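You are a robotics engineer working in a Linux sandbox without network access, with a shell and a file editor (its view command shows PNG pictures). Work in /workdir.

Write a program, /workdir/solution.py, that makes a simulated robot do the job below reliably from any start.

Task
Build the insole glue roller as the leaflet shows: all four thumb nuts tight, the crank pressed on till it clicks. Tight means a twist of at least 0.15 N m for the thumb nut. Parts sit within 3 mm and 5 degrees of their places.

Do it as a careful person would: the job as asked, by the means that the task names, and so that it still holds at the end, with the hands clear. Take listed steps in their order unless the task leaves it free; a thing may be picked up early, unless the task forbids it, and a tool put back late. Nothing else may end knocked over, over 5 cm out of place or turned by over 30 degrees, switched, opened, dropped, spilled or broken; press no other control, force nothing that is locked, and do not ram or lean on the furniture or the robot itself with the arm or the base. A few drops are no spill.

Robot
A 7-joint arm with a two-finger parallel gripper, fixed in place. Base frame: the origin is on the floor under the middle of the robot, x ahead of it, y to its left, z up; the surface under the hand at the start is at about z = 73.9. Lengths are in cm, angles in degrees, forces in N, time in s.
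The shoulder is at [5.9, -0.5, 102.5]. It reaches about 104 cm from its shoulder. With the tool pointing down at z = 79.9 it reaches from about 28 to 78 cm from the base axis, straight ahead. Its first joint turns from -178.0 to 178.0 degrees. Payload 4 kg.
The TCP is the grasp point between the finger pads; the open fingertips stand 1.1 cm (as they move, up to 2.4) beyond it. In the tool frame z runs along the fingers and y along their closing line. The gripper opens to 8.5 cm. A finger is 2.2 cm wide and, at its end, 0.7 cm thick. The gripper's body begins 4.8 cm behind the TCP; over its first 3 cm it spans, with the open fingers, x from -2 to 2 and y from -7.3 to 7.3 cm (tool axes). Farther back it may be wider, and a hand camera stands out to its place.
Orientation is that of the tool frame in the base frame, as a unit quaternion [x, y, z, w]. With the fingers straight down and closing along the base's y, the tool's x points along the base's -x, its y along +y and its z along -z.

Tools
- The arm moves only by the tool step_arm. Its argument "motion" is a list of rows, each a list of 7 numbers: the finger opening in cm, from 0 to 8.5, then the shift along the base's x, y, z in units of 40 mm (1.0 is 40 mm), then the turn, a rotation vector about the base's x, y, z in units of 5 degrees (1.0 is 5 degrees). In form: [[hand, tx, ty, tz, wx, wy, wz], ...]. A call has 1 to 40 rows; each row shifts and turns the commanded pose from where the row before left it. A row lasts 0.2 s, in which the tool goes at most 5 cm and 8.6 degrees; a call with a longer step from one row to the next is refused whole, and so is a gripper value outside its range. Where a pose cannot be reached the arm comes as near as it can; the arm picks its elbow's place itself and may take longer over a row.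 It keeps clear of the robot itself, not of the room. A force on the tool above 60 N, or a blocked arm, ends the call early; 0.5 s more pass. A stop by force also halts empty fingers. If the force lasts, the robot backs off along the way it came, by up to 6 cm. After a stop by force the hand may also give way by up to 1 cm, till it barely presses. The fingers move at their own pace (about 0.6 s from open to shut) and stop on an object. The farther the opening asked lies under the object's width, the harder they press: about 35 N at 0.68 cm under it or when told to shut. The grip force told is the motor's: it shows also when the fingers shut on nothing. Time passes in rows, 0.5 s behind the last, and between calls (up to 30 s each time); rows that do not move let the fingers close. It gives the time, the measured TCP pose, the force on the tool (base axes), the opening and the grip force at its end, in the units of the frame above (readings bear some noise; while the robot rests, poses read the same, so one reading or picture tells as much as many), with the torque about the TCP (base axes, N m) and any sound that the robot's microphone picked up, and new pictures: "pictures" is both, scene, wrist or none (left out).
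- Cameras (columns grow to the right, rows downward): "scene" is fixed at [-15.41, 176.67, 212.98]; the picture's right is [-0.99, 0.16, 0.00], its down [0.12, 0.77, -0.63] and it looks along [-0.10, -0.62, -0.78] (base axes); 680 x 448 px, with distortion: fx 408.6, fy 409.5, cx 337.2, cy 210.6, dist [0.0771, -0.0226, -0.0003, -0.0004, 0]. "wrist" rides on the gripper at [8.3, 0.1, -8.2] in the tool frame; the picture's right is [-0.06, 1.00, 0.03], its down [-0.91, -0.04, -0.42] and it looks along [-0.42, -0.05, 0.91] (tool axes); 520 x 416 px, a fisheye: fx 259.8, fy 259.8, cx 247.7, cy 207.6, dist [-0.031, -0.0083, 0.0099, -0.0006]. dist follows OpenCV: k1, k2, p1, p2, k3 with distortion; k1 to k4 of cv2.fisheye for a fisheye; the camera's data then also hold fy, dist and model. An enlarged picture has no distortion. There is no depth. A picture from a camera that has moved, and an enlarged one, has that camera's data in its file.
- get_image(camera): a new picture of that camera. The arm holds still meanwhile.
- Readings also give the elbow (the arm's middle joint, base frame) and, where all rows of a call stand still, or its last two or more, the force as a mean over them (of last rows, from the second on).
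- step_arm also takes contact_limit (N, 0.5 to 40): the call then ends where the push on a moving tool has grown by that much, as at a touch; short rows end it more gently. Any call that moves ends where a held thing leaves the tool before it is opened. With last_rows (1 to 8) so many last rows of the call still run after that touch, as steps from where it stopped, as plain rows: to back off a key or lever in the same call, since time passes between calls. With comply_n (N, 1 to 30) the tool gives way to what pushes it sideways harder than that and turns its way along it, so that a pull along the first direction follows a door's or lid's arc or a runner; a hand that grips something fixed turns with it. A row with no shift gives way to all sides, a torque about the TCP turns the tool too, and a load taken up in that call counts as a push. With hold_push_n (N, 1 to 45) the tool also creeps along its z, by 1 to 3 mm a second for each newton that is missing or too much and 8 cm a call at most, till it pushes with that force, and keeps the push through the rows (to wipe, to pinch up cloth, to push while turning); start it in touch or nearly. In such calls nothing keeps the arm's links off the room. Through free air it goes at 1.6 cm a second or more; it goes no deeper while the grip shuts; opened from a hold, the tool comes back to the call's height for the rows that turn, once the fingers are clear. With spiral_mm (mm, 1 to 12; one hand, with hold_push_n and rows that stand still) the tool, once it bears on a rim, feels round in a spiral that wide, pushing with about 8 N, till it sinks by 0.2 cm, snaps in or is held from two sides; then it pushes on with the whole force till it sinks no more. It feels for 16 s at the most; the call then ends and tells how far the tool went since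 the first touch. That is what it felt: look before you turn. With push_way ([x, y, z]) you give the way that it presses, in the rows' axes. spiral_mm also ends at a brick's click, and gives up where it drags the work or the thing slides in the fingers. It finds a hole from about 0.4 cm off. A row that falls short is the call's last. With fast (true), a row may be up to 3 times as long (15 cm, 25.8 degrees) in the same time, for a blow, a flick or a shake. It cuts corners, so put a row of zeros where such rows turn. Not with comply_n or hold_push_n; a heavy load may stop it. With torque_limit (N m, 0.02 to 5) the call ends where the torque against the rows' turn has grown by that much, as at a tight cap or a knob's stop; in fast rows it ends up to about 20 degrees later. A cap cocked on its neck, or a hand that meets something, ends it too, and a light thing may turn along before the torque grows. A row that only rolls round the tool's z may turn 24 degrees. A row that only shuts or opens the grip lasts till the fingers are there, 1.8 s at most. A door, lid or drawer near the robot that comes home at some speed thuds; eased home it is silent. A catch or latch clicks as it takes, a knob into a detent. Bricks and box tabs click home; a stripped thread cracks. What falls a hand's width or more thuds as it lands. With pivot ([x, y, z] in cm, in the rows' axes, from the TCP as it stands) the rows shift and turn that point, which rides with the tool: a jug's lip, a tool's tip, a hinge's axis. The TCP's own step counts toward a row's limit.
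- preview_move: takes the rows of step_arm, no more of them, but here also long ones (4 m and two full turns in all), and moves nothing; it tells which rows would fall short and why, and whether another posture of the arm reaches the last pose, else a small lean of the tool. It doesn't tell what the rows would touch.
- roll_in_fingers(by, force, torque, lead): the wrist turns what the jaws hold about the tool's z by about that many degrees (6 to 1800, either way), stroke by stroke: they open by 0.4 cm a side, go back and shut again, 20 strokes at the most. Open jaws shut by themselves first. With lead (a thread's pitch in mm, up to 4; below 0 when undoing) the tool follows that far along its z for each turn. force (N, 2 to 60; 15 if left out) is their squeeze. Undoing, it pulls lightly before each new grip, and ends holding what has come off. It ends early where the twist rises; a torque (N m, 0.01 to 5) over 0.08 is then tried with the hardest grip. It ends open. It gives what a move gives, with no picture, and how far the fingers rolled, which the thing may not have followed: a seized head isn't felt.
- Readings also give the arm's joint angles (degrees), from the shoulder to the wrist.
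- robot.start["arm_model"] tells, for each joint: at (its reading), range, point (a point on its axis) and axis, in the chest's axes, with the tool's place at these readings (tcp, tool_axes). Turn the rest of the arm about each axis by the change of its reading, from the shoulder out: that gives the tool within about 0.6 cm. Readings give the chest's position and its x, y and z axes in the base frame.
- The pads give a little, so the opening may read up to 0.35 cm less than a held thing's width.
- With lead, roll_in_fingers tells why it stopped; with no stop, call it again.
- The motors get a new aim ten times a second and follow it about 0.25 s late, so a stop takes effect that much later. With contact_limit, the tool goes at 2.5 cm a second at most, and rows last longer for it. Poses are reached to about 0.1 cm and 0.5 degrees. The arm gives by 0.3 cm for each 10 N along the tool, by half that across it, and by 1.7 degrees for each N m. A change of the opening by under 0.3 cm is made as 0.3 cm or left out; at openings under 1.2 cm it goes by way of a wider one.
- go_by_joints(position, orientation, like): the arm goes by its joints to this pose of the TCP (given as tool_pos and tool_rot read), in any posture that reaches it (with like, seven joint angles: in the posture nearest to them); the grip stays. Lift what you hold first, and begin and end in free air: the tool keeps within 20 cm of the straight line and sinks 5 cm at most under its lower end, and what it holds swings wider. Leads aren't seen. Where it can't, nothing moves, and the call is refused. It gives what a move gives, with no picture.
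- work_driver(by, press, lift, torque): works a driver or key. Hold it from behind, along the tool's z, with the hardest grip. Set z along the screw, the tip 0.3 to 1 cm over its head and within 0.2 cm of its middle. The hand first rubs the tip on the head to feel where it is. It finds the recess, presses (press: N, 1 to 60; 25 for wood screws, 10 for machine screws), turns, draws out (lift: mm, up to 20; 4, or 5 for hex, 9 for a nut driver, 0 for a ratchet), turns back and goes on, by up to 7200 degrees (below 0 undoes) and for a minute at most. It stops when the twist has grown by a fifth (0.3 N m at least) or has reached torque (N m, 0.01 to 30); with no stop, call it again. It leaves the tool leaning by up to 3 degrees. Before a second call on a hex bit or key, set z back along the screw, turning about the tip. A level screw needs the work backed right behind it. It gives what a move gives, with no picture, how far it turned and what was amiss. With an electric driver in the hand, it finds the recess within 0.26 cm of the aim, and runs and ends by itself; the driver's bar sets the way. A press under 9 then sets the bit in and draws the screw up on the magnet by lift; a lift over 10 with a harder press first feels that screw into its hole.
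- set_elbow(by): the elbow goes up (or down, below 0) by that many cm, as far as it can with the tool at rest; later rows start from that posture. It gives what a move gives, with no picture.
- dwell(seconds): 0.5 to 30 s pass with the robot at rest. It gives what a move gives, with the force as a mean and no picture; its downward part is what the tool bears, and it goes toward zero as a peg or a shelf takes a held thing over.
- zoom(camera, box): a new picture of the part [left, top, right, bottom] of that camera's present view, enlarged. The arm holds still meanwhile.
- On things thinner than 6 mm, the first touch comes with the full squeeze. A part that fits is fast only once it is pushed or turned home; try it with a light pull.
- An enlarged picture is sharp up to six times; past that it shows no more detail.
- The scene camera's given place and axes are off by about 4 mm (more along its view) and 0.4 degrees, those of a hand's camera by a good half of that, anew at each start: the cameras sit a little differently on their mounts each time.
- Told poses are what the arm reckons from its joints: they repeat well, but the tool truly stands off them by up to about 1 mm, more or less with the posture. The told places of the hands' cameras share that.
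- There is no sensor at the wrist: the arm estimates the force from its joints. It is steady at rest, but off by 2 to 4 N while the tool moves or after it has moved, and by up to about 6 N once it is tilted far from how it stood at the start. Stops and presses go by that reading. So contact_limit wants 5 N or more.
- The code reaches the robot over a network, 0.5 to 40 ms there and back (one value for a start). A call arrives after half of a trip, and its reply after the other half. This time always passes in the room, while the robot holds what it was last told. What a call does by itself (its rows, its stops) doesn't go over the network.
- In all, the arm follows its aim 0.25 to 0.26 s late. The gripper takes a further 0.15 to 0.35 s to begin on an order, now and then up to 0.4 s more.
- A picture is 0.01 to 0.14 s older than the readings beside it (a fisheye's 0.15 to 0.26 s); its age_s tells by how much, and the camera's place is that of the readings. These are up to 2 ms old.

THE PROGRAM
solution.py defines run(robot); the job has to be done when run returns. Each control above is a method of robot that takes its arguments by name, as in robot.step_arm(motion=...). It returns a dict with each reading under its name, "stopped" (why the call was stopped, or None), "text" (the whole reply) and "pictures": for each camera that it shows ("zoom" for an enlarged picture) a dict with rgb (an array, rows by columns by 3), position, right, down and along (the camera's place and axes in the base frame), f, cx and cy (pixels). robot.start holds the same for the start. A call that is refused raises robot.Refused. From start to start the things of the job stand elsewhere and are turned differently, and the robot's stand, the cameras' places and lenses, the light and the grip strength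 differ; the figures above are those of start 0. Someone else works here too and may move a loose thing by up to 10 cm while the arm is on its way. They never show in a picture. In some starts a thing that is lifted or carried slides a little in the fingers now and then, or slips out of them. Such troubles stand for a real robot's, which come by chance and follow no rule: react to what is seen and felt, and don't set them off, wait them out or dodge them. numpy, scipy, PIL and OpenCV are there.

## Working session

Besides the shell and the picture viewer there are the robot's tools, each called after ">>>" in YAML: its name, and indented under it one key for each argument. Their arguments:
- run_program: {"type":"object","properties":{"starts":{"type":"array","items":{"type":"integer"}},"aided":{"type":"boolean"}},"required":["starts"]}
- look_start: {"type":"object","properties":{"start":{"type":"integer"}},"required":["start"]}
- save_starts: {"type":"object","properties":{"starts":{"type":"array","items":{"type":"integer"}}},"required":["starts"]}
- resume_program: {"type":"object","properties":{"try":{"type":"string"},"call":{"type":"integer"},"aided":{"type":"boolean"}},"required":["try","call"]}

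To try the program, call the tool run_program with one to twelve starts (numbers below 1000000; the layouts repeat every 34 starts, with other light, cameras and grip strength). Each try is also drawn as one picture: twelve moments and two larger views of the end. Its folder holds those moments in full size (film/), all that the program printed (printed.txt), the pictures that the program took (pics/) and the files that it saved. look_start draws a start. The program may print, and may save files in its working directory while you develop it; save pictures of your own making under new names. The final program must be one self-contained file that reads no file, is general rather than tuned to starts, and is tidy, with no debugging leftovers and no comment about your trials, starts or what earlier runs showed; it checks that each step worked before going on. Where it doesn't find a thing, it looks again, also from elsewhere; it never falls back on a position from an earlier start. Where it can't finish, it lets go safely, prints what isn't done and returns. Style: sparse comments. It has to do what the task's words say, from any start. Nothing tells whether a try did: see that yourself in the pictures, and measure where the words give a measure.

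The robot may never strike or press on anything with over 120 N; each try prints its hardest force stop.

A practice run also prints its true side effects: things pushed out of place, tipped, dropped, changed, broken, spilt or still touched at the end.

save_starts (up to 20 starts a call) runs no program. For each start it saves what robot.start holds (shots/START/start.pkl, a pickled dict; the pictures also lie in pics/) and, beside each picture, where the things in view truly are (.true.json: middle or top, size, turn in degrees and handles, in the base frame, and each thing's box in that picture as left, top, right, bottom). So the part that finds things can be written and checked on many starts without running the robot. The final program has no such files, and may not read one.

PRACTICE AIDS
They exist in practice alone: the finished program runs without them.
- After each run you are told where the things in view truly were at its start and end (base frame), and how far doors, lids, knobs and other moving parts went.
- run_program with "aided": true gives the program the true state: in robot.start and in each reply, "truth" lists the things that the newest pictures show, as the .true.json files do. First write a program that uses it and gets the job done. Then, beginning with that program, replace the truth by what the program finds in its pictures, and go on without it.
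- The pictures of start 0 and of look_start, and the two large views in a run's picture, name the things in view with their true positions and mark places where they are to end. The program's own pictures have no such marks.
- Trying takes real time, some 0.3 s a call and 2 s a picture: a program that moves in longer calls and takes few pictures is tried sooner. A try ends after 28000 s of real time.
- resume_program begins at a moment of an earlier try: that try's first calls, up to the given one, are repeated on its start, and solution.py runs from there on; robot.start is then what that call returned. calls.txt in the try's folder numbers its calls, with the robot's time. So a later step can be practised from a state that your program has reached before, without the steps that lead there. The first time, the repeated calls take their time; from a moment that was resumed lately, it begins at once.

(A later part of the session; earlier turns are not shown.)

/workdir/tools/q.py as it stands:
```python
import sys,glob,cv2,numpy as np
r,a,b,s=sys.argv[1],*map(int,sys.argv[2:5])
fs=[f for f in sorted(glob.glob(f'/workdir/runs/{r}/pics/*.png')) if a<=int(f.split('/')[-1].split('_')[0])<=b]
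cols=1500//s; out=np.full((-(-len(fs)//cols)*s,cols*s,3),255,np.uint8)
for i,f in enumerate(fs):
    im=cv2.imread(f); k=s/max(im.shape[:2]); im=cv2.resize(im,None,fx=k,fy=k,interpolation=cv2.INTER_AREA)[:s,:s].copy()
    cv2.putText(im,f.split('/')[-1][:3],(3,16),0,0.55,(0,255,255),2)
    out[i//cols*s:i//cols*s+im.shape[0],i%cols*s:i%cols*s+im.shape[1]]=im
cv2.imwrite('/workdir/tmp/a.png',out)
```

View /workdir/tmp/a.png

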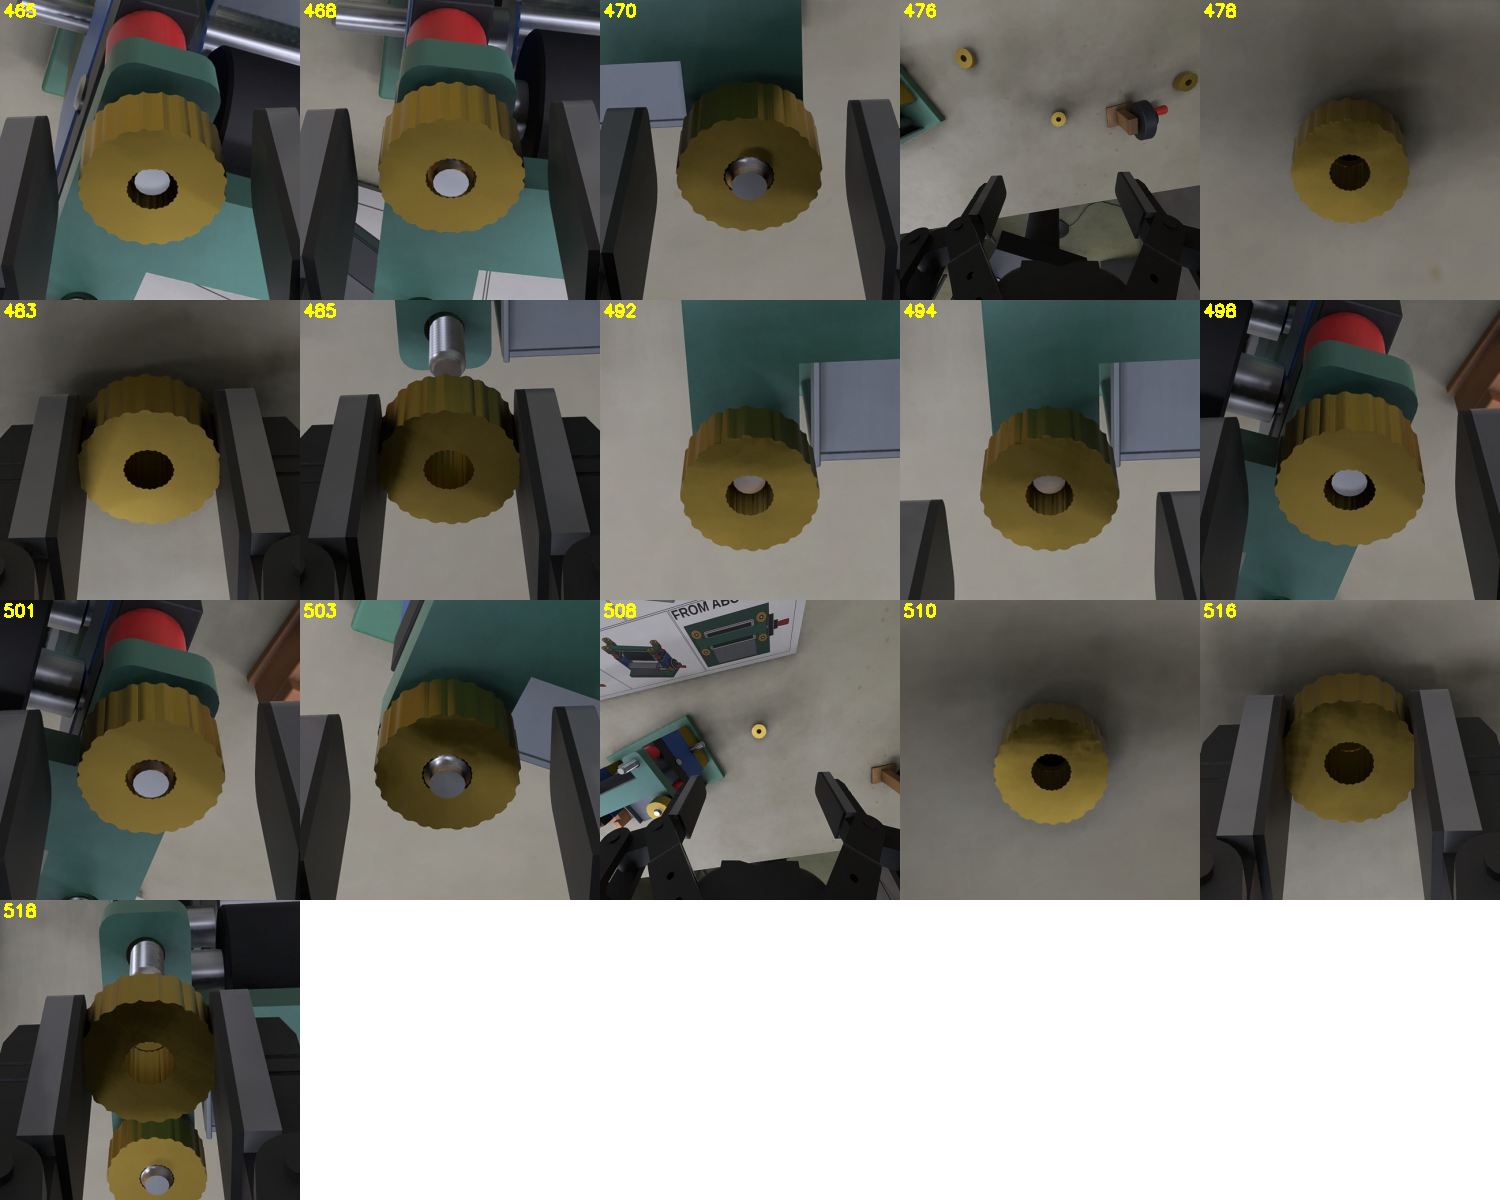

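```bash
cd /workdir; cat src/60_eyes*
```

```text
# ---------------------------------------------------------------- looking about

class Scout:
    """Carries the camera over the table and keeps the bench up to date."""

    def __init__(self, robot):
        self.arm, self.bench = Arm(robot), Bench(TABLE_ABOUT)
        self.planner = Planner(self.arm, self.bench)
        self.load = self.grip = self.seen = self.origin = None
        self.regripping = False
        self.bench.explored.add(np.vstack([circle(0 * Z, 30), circle(self.arm.aim[:3, 3], 8)]))

    def outline(self):
        """Points all over the hand and its load, in the tool's frame."""
        points = hand_shape(round(self.arm.grip, 1)).hull
        return np.vstack([points, apply(inv(self.grip.pose), self.load.shape.skin)]) if self.load else points

    def raised(self, pose, height=OVER_POSTS):
        """The pose, raised till the hand and its load are at least so high above the table."""
        lowest = apply(self.arm.leaned(pose), self.outline())[:, 2].min()
        return shift(max(0, self.bench.table + height - lowest) * Z) @ pose

    def route(self, goal, laps=0):
        """A load is carried low, so that it cannot fall far, and rises only over what stands in the way."""
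        arm, skyline, points = self.arm, self.bench.skyline(), self.outline()
        path = arm.swing(arm.aim, goal, 3, laps) if self.load else arm.swing(self.raised(arm.aim), goal, 4, laps)
        for pose, _ in itertools.product(path, range(2)):
            placed = apply(arm.leaned(pose), points)
            lift = (skyline(placed) + HEADROOM - placed[:, 2]).max()
            pose[2, 3] += lift if self.load else max(lift, 0)
        index = np.arange(len(path))
        heights = (np.array(path)[:, 2, 3] - 7 * np.abs(index - index[:, None])).max(1)
        path = [shift((z - pose[2, 3]) * Z) @ pose for z, pose in zip(heights, path)]
        lifted = shift((path[0] - arm.aim)[2, 3] * Z) @ arm.aim
        return line(arm.aim, lifted, 2.5) + path + line(path[-1], goal, 3) + [goal] * 2

    def travel(self, goal, height=OVER_POSTS):
        """Goes to so high above goal, over the posts and the leaflet."""
        arm, goal = self.arm, self.raised(goal, height)
        if arm.contorted and not self.load:
            arm.follow(line(arm.aim, self.raised(arm.aim, OVER_LEAFLET), 3))
            arm.straighten()
        path = self.route(goal)
        if abs(arm.twist(goal)) > 140 and not arm.can_follow(path):
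            other_way = self.route(goal, -np.sign(arm.twist(goal)))
            path = other_way if arm.can_follow(other_way) else path
        arm.go(path)
        arm.settle()

    def camera_at(self, eye, yaw, tilt):
        pose = hand_pose(eye, yaw, tilt) @ shift(-self.arm.mount[:3, 3])
        for _ in range(3):
            pose = shift(-self.bench.overhang(apply(pose, hand_shape(OPEN).hull))) @ pose
        return pose

    def station(self, azimuth, distance, height=42, tilt=18):
        """Puts the camera above a place on the table; a place near the robot is seen from a little farther out."""
        out = np.clip(distance, 47, 78)
        eye = self.arm.shoulder * (X + Y) + out * heading(azimuth) + (self.bench.table + height) * Z
        self.arm.grip = OPEN
        self.travel(self.camera_at(eye, azimuth, tilt + 1.3 * (distance - out)))

    def polar(self, point):
        return self.arm.azimuth(point), norm((point - self.arm.shoulder)[:2])

    def find_base(self):
        first = self.arm.azimuth(self.arm.aim[:3, 3])
        for distance, swing in itertools.product((52, 66, 42), (0, 25, -25, 50, -50, 75, -75)):
            with suppress(Trouble):
                self.station(first + swing, distance)
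            patch = Patch(self.arm.look(), self.bench.table, [])
            self.bench.explore(patch)
            if any(self.measure_base(thing.pose) for thing in patch.explain({base: [np.eye(4)]})):
                return
        raise Trouble("the base is not to be seen")

    def measure_base(self, pose):
        """Takes the camera's true mount from views round the base, and the table's height from a touch on it."""
        arm, bench = self.arm, self.bench
        azimuth, distance = self.polar(pose[:3, 3])
        self.station(azimuth, min(distance + 6, 70), 44, 24)
        wide, close = arm.look(), arm.zoom(apply(pose, BASE.hull), 20)
        pose = max((fit([close], BASE, pose @ turn(spin * Z, BASE.centre), (5, 5, 2, 0, 0, 20),
                        reaches=(1.2, 0.9, 0.6, 0.4, 0.25, 0.15)) for spin in (0, 180)),
                   key=partial(close.support, BASE))
        bench.explore(Patch(wide, pose[2, 3], []))
        score, *sheet = find_leaflet(wide, pose[:3, 3], azimuth)
        bench.leaflet = [sheet] if score > 0.35 else []
        pictures = []
        for side in azimuth + np.array([135, 45, -45, -135]):
            self.travel(hand_pose(apply(pose, 24 * Z) + 2 * heading(side), side))
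            pictures.append(arm.zoom(apply(pose, BASE.hull)))
        change, pose = calibrate(pictures, pose)
        if np.mean([picture.support(BASE, pose) for picture in pictures]) < 0.6:
            return False
        arm.mount, bench.table, arm.grip = arm.mount @ change, pose[2, 3], 0.0
        touch = min((pose @ hand_pose((PLATE + fingertip(0)) * Z, yaw) for yaw in (0, 180)),
                    key=lambda tool: abs(arm.twist(tool)))
        self.travel(touch)
        touched = arm.lower(touch, slow=1.6, beyond=2.0, limit=6)
        error = arm.touch_height() - touch[2, 3]
        arm.move(self.raised(touch))
        if not touched or abs(error) > 1.5:
            return False
        arm.mount, bench.table = shift(-error * Z) @ arm.mount, bench.table + error
        bench.add(Thing(base, shift(error * Z) @ pose, bench.table))
        return True

    def relocate(self, thing):
        """Takes a close look at a thing and corrects its pose. Tells whether it is still about there."""
        kind, others = thing.kind, self.bench.bodies(thing.centre, 14, thing)
        picture = self.arm.zoom(thing.hull, 22)
        spins = np.outer([0] if kind.round_in(thing.pose) else (0, -3, 3, -6, 6, -10, 10), Z)
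        coarse = picture.search(kind.shape, thing.pose, lattice(0.23, X, Y), spins, 0.35, others)[1]
        poses = [refine(picture, kind, start, others) for start in (thing.pose, coarse)]
        scores = [picture.support(kind.shape, pose, others, 0.15) for pose in poses]
        if max(scores) > SURE:
            before, thing.pose = thing.centre, poses[np.argmax(scores)]
            thing.checked &= norm(thing.centre - before) < 0.7
        return max(scores) > SURE

    def observe(self, fallen=()):
        """Checks the things in view and looks into what is unexplained. Tells whether anything has changed."""
        bench, picture = self.bench, self.arm.look()
        before = {thing: thing.centre for thing in bench.things}
        for thing in before:
            shape, others = thing.kind.shape, bench.bodies(thing.centre, 14, thing) + bench.leaflet
            in_view = picture.shows(apply(thing.pose, shape.probes), others).mean() > 0.6
            if in_view and thing.kind.seats and angle(thing.centre - picture.eye, -Z) < 50:
                if picture.support(shape, thing.pose, others, 0.4) < 0.55 and not self.relocate(thing):
                    bench.things.remove(thing)
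        for outline in bench.strangers(picture)[:14]:
            near = outline.mean(0)
            unexplained = picture.shows(outline + 0.6 * Z, bench.bodies(near, 14)).mean() > 0.3
            if unexplained and any(map(bench.missing, KINDS)):
                bench.identify(self.arm.zoom(outline, 20), near, [kind for kind in fallen if bench.missing(kind)])
        return len(before) != len(bench.things) or any(norm(t.centre - before.get(t, 0)) > 0.4 for t in bench.things)

    def examine(self, kind, near):
        """Looks at a place from several sides for a part in any attitude. Tells whether there is one."""
        arm, bench, views, pictures = self.arm, self.bench, [], []
        sides = arm.azimuth(near) + np.arange(-150, 151, 30)
        poses = [self.camera_at(near + 17 * heading(side) + 27 * Z, side, -13) for side in sides]
        poses = [pose for pose in poses if arm.reaches(pose, -6)] or poses[:2] + poses[-2:]
        arm.grip = OPEN
        for pick in np.unique(np.rint(np.linspace(0, len(poses) - 1, 4)).astype(int)):
            with suppress(Trouble):
                self.travel(poses[pick])
            wide = arm.look()
            stain, unknown = bench.stain(wide, kind)
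            places = wide.on_level(np.argwhere(shrunk(stain, 4))[:, ::-1], near[2])
            places = places[norm(places - near, axis=1) < kind.shape.radius + 5 + 0.4 * (near[2] - bench.table)]
            if len(places):
                views.append((wide, stain, unknown))
                pictures.append(arm.zoom(places, 15 + 3 * kind.shape.radius))
        if len(views) > 1:
            poses = swarm(views, kind.shape, near, bench.relief(bench.table, 1, 2))
            thing = likeliest(pictures, kind, poses, bench.table, bench.bodies(near, 16))
            log('  examined', kind.name, near, len(views), thing.centre, angle(thing.pose[:3, 2], Z), thing.score)
            if thing.score > SURE and stained_share(views, apply(thing.pose, kind.shape.probes)) > 0.45:
                bench.add(thing)
                return True
        return False

    def survey(self, kinds, first=()):
        """Goes from one view of the table to the next, as long as a thing of these kinds is missing."""
        middle = self.arm.azimuth(self.bench.base.centre)
        places = [*map(self.polar, first)] + [(middle + swing, distance) for swing, distance in (
            (0, 46), (30, 46), (-33, 46), (-30, 68), (0, 68), (30, 68), (16, 38), (-16, 38), (-55, 38), (-52, 60),
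            (-42, 78), (-16, 78), (16, 78), (52, 60), (60, 38))]
        for place in places:
            if any(map(self.bench.missing, kinds)):
                with suppress(Trouble):
                    self.station(*place)
                yield

    def take_stock(self):
        for _ in self.survey(KINDS):
            self.observe()
        for thing in self.bench.things:
            thing.checked = True

    def search(self, kind):
        """Looks for a lost part, which may lie on any face, on other things or on the base."""
        bench, tried = self.bench, []
        for _ in self.survey([kind], [self.arm.aim[:3, 3], bench.base.centre]):
            self.observe([kind])
            picture = bench.missing(kind) and self.arm.look()
            for outline in bench.blots(picture, bench.stain(picture, kind)[0])[:3] if picture else ():
                ray = np.linspace(outline.mean(0), picture.eye, 26)
                near = ray[5 if any(map(bench.on_base, ray[:9])) else 1]
                if bench.missing(kind) and all(norm(near - other) > 5 for other in tried):
                    tried.append(near)
                    self.examine(kind, near)
```

```bash
cd /workdir; python tools/q.py 030_start5019 518 562 300; ls runs/030_start5019/pics | grep -v png | sort -n | awk -F_ '$1>=518 && $1<=545' | tr '\n' ' '; for n in $(ls runs/030_start5019/pics | grep json | sort -n | awk -F_ '$1>=490 && $1<=542'); do echo $n; cat runs/030_start5019/pics/$n | tr -d '\n ' | cut -c1-400; echo; done
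```

```text
518_zoom.json 525_zoom.json 527_zoom.json 531_zoom.json 533_zoom.json 536_zoom.json 541_zoom.json 543_zoom.json 492_zoom.json
{"position":[47.78,62.75,102.62],"right":[0.7448,-0.6664,-0.0359],"down":[-0.5695,-0.6627,0.4864],"along":[-0.3479,-0.3417,-0.8731],"f":1376.4,"cx":186.7,"cy":224.0,"age_s":0.204}

494_zoom.json
{"position":[47.79,62.75,102.62],"right":[0.7448,-0.6664,-0.0358],"down":[-0.5695,-0.6627,0.4864],"along":[-0.3479,-0.3417,-0.8731],"f":1376.4,"cx":186.7,"cy":224.0,"age_s":0.205}

498_zoom.json
{"position":[40.37,49.23,99.97],"right":[-0.9274,0.3725,-0.0341],"down":[0.3113,0.819,0.482],"along":[0.2075,0.4363,-0.8756],"f":1267.2,"cx":188.1,"cy":87.4,"age_s":0.217}

501_zoom.json
{"position":[40.32,49.13,99.58],"right":[-0.9246,0.3799,-0.0285],"down":[0.3172,0.8089,0.4952],"along":[0.2112,0.4488,-0.8684],"f":1250.4,"cx":191.5,"cy":76.2,"age_s":0.215}

503_zoom.json
{"position":[44.86,64.04,99.54],"right":[0.9516,-0.3042,-0.0432],"down":[-0.2454,-0.8373,0.4886],"along":[-0.1848,-0.4544,-0.8714],"f":1239.9,"cx":186.8,"cy":85.5,"age_s":0.212}

508_zoom.json
{"position":[70.27,43.19,102.44],"right":[0.4416,-0.8959,-0.048],"down":[-0.8281,-0.4275,0.3625],"along":[-0.3453,-0.1203,-0.9307],"f":272.3,"cx":260.2,"cy":261.4,"age_s":0.226}

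510_zoom.json
{"position":[70.31,43.19,93.04],"right":[0.4417,-0.8959,-0.0482],"down":[-0.8278,-0.4276,0.3631],"along":[-0.3458,-0.1205,-0.9306],"f":1457.6,"cx":180.2,"cy":291.2,"age_s":0.218}

516_zoom.json
{"position":[70.13,43.06,86.55],"right":[0.4417,-0.8959,-0.0485],"down":[-0.8281,-0.4278,0.3623],"along":[-0.3453,-0.1198,-0.9308],"f":1206.8,"cx":191.2,"cy":63.9,"age_s":0.228}

518_zoom.json
{"position":[50.21,65.84,104.03],"right":[0.7477,-0.6625,-0.0458],"down":[-0.6063,-0.7092,0.3599],"along":[-0.2709,-0.2413,-0.9319],"f":1206.8,"cx":191.2,"cy":63.9,"age_s":0.233}

525_zoom.json
{"position":[50.23,65.89,103.74],"right":[0.7479,-0.6622,-0.0457],"down":[-0.6056,-0.7089,0.3616],"along":[-0.2719,-0.2428,-0.9312],"f":1376.4,"cx":183.9,"cy":189.5,"age_s":0.225}

527_zoom.json
{"position":[50.49,65.97,103.53],"right":[0.7468,-0.6627,-0.056],"down":[-0.597,-0.7051,0.3828],"along":[-0.2931,-0.2524,-0.9222],"f":1374.6,"cx":184.1,"cy":195.4,"age_s":0.206}

531_zoom.json
{"position":[51.71,55.22,99.89],"right":[-0.6875,-0.7158,-0.1222],"down":[-0.6659,0.5545,0.4991],"along":[-0.2895,0.4245,-0.8579],"f":1253.4,"cx":173.1,"cy":102.2,"age_s":0.219}

533_zoom.json
{"position":[44.18,52.55,99.19],"right":[-0.9672,0.2433,-0.0733],"down":[0.1638,0.8177,0.5519],"along":[0.1943,0.5217,-0.8307],"f":1265.6,"cx":188.1,"cy":82.2,"age_s":0.233}

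536_zoom.json
{"position":[50.43,66.18,100.36],"right":[0.7447,-0.6663,-0.0408],"down":[-0.599,-0.6939,0.3997],"along":[-0.2946,-0.2732,-0.9157],"f":1225.3,"cx":192.6,"cy":79.6,"age_s":0.205}

541_zoom.json
{"position":[82.52,9.74,102.53],"right":[-0.0609,-0.9971,-0.0453],"down":[-0.933,0.0408,0.3576],"along":[-0.3547,0.064,-0.9328],"f":272.3,"cx":260.2,"cy":261.4,"age_s":0.223}
```

View /workdir/tmp/a.png

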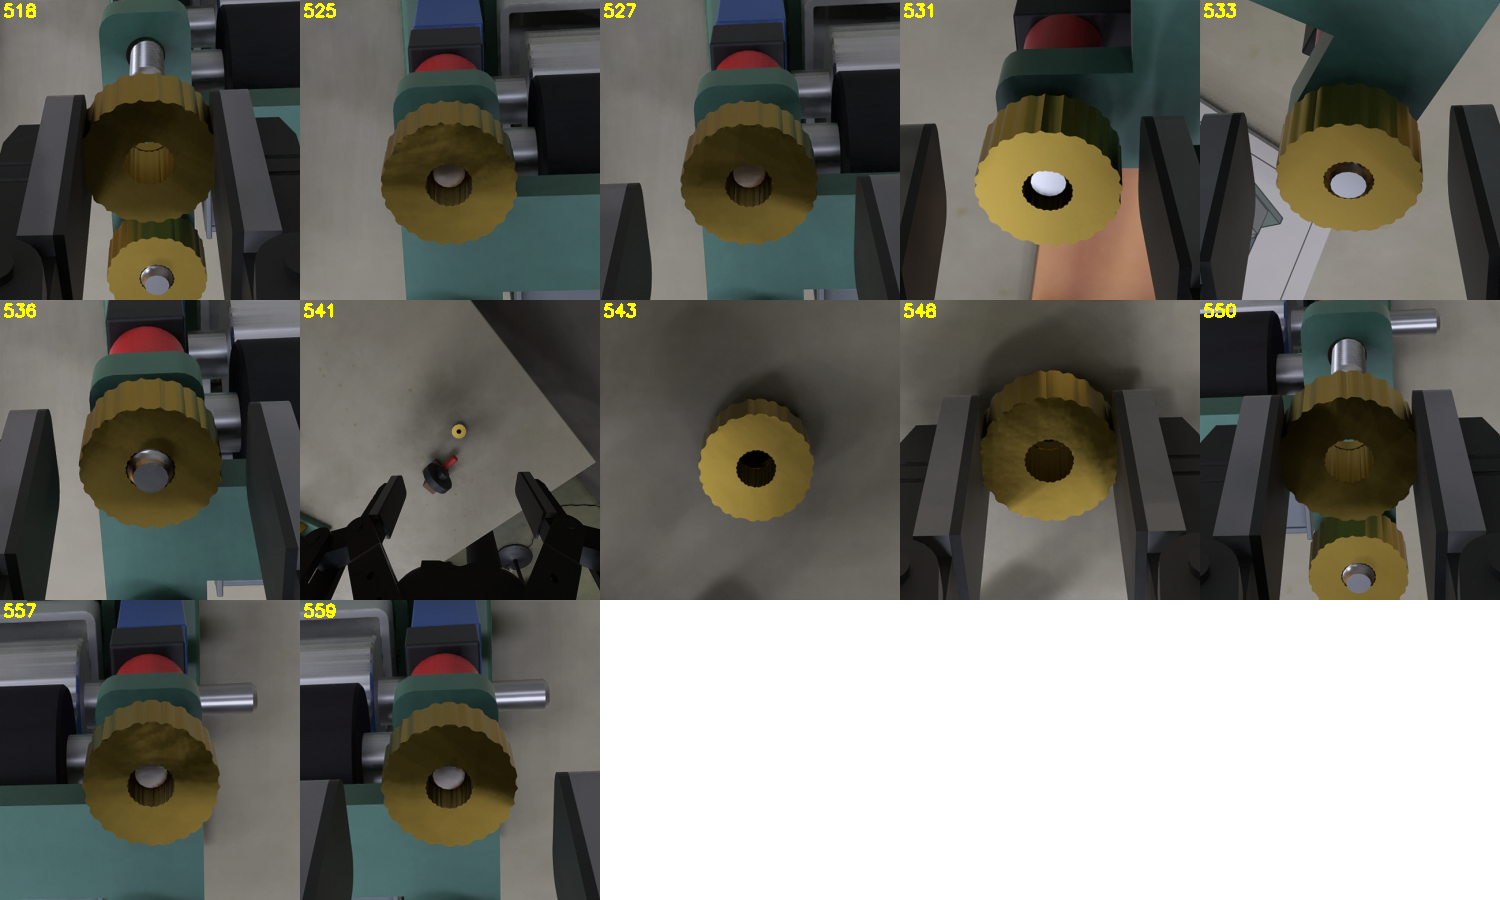

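```bash
cd /workdir; python tools/q.py 030_start5019 559 578 375;  for n in $(ls runs/030_start5019/pics | grep json | sort -n | awk -F_ '$1>=557 && $1<=571'); do echo $n; cat runs/030_start5019/pics/$n | tr -d '\n ' | cut -c1-400; echo; done; grep -n "roll_in\|rolled" runs/022_start21/trace.txt runs/022_start21/log.txt | cut -c1-420
```

```text
557_zoom.json
{"position":[62.5,56.3,103.78],"right":[0.7522,-0.6573,-0.0469],"down":[-0.6015,-0.714,0.3582],"along":[-0.2689,-0.2413,-0.9324],"f":1391.2,"cx":188.7,"cy":191.5,"age_s":0.205}

559_zoom.json
{"position":[62.51,56.58,103.66],"right":[0.7518,-0.6585,-0.0333],"down":[-0.6027,-0.7067,0.3706],"along":[-0.2676,-0.2585,-0.9282],"f":1376.4,"cx":183.9,"cy":189.5,"age_s":0.218}

563_zoom.json
{"position":[55.35,43.49,99.28],"right":[-0.9195,0.3865,-0.0723],"down":[0.2847,0.7814,0.5555],"along":[0.2711,0.4901,-0.8284],"f":1271.8,"cx":188.1,"cy":103.0,"age_s":0.23}

565_zoom.json
{"position":[62.85,55.43,100.89],"right":[0.8701,-0.4927,-0.011],"down":[-0.4477,-0.7995,0.4005],"along":[-0.2062,-0.3436,-0.9163],"f":1226.7,"cx":436.5,"cy":203.2,"age_s":0.234}

570_zoom.json
{"position":[59.9,49.09,116.46],"right":[0.6307,-0.7735,-0.0615],"down":[-0.7534,-0.6294,0.1901],"along":[-0.1858,-0.0736,-0.9799],"f":272.3,"cx":260.2,"cy":261.4,"age_s":0.225}

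571_zoom.json
{"position":[59.91,49.08,116.46],"right":[0.6307,-0.7736,-0.0614],"down":[-0.7535,-0.6294,0.1902],"along":[-0.1858,-0.0737,-0.9798],"f":632.4,"cx":455.8,"cy":426.6,"age_s":0.222}

runs/022_start21/trace.txt:245:358 roll_in_fingers 0 {'by': 1800, 'force': 15, 'torque': 0.3, 'lead': 1.25} 879.6 [42.91, 56.61, 92.03] [-0.2, -1.7, -0.2] [0.22, -0.11, 0.23] 3.76 0.1 [61.3, 58.5, 17.8, 35.1, -15.8, 87.2, -159.2] mean force: [-0.14, -1.67, -0.31] | fingers rolled: 880.0 | strokes: 6
runs/022_start21/trace.txt:246:360 roll_in_fingers 0 {'by': 1800, 'force': 15, 'torque': 0.3, 'lead': 1.25} 938.7 [42.89, 56.6, 91.75] [0.3, -1.6, 0.2] [0.27, 0.02, 0.0] 3.76 0.0 [62.2, 58.4, 19.5, 35.9, -16.5, 86.5, -159.5] mean force: [0.25, -1.63, 0.18] | fingers rolled: 720.0 | strokes: 5
runs/022_start21/trace.txt:247:362 roll_in_fingers 0 {'by': 1800, 'force': 15, 'torque': 0.3, 'lead': 1.25} 993.1 [42.9, 56.61, 91.64] [0.1, -1.3, -2.1] [0.19, 0.12, 0.06] 3.72 0.1 [60.4, 57.9, 12.7, 36.5, -10.7, 85.3, -119.8] mean force: [0.15, -1.31, -2.04] | fingers rolled: 514.0 | strokes: 5 | stopped: the twist at the wrist rose to the torque asked for
runs/022_start21/trace.txt:265:387 roll_in_fingers 0 {'by': 1800, 'force': 15, 'torque': 0.3, 'lead': 1.25} 1100.3 [55.22, 47.05, 91.85] [0.4, -0.6, 0.0] [0.21, 0.2, 0.16] 3.52 0.1 [47.7, 60.3, 17.9, 31.4, -15.8, 89.4, -156.5] mean force: [0.39, -0.65, 0.01] | fingers rolled: 890.0 | strokes: 6
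runs/022_start21/trace.txt:266:389 roll_in_fingers 0 {'by': 1800, 'force': 15, 'torque': 0.3, 'lead': 1.25} 1170.7 [55.25, 47.13, 91.57] [-0.3, -0.1, -1.6] [0.17, 0.01, 0.11] 3.52 0.1 [48.8, 59.8, 19.8, 33.2, -16.8, 87.8, -156.4] mean force: [-0.32, -0.15, -1.64] | fingers rolled: 900.0 | strokes: 6
runs/022_start21/trace.txt:267:391 roll_in_fingers 0 {'by': 1800, 'force': 15, 'torque': 0.3, 'lead': 1.25} 1218.6 [55.17, 47.03, 91.53] [0.9, -0.2, -0.7] [-0.07, 0.25, 0.16] 3.52 0.1 [41.9, 59.2, -6.6, 34.1, 5.8, 85.8, 5.8] mean force: [0.91, -0.23, -0.61] | fingers rolled: 360.0 | strokes: 5 | stopped: the twist at the wrist rose to the torque asked for
runs/022_start21/trace.txt:285:416 roll_in_fingers 0 {'by': 1800, 'force': 15, 'torque': 0.3, 'lead': 1.25} 1324.5 [46.16, 60.84, 92.1] [0.2, -0.1, -0.8] [-0.03, -0.03, 0.23] 3.52 0.1 [57.2, 69.3, 7.8, 10.3, -7.2, 95.8, -154.4] mean force: [-0.19, -1.29, -1.33] | fingers rolled: 870.0 | strokes: 6
runs/022_start21/trace.txt:286:418 roll_in_fingers 0 {'by': 1800, 'force': 15, 'torque': 0.3, 'lead': 1.25} 1395.5 [46.09, 60.78, 92.04] [1.1, 0.2, -0.8] [0.08, 0.08, 0.15] 3.52 0.2 [56.9, 71.5, 6.0, 5.3, -5.3, 99.1, -155.3] mean force: [0.41, -0.46, -1.32] | fingers rolled: 900.0 | strokes: 6
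runs/022_start21/trace.txt:287:420 roll_in_fingers 0 {'by': 1800, 'force': 15, 'torque': 0.3, 'lead': 1.25} 1445.5 [46.1, 60.71, 92.13] [0.0, 0.0, -1.5] [0.1, -0.17, 0.03] 3.52 0.0 [56.5, 69.5, -2.6, 10.1, 3.1, 95.9, 40.8] mean force: [0.12, 0.01, -1.28] | fingers rolled: 387.0 | strokes: 5 | stopped: the twist at the wrist rose to the torque asked for
runs/022_start21/trace.txt:305:445 roll_in_fingers 0 {'by': 1800, 'force': 15, 'torque': 0.3, 'lead': 1.25} 1556.2 [58.5, 51.33, 92.2] [1.1, -1.2, -0.7] [0.05, 0.0, 0.22] 3.64 0.0 [44.4, 68.6, 1.9, 11.9, -1.9, 93.5, -86.5] mean force: [0.79, -1.42, -0.85] | fingers rolled: 825.0 | strokes: 6
runs/022_start21/trace.txt:306:447 roll_in_fingers 0 {'by': 1800, 'force': 15, 'torque': 0.3, 'lead': 1.25} 1615.6 [58.36, 51.23, 92.21] [0.4, -0.3, -0.1] [0.11, 0.21, 0.2] 3.52 0.0 [45.2, 68.0, 7.3, 13.1, -6.6, 93.2, -156.1] mean force: [0.66, 0.21, -0.5] | fingers rolled: 790.0 | strokes: 5
runs/022_start21/trace.txt:307:449 roll_in_fingers 0 {'by': 1800, 'force': 15, 'torque': 0.3, 'lead': 1.25} 1677.0 [58.36, 51.14, 92.16] [0.6, 0.4, -0.8] [-0.08, 0.01, -0.02] 3.52 0.1 [43.7, 67.6, -2.6, 14.4, 1.9, 92.1, -5.2] mean force: [0.7, 0.37, -0.84] | fingers rolled: 553.0 | strokes: 6 | stopped: the twist at the wrist rose to the torque asked for
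runs/022_start21/log.txt:122:[358]   rolled 880.0 6 None 3.76
runs/022_start21/log.txt:124:[360]   rolled 720.0 5 None 3.76
runs/022_start21/log.txt:126:[362]   rolled 514.0 5 the twist at the wrist rose to the torque asked for 3.72
runs/022_start21/log.txt:135:[387]   rolled 890.0 6 None 3.52
runs/022_start21/log.txt:137:[389]   rolled 900.0 6 None 3.52
runs/022_start21/log.txt:139:[391]   rolled 360.0 5 the twist at the wrist rose to the torque asked for 3.52
runs/022_start21/log.txt:148:[416]   rolled 870.0 6 None 3.52
runs/022_start21/log.txt:150:[418]   rolled 900.0 6 None 3.52
runs/022_start21/log.txt:152:[420]   rolled 387.0 5 the twist at the wrist rose to the torque asked for 3.52
runs/022_start21/log.txt:161:[445]   rolled 825.0 6 None 3.64
runs/022_start21/log.txt:163:[447]   rolled 790.0 5 None 3.52
runs/022_start21/log.txt:165:[449]   rolled 553.0 6 the twist at the wrist rose to the torque asked for 3.52
```

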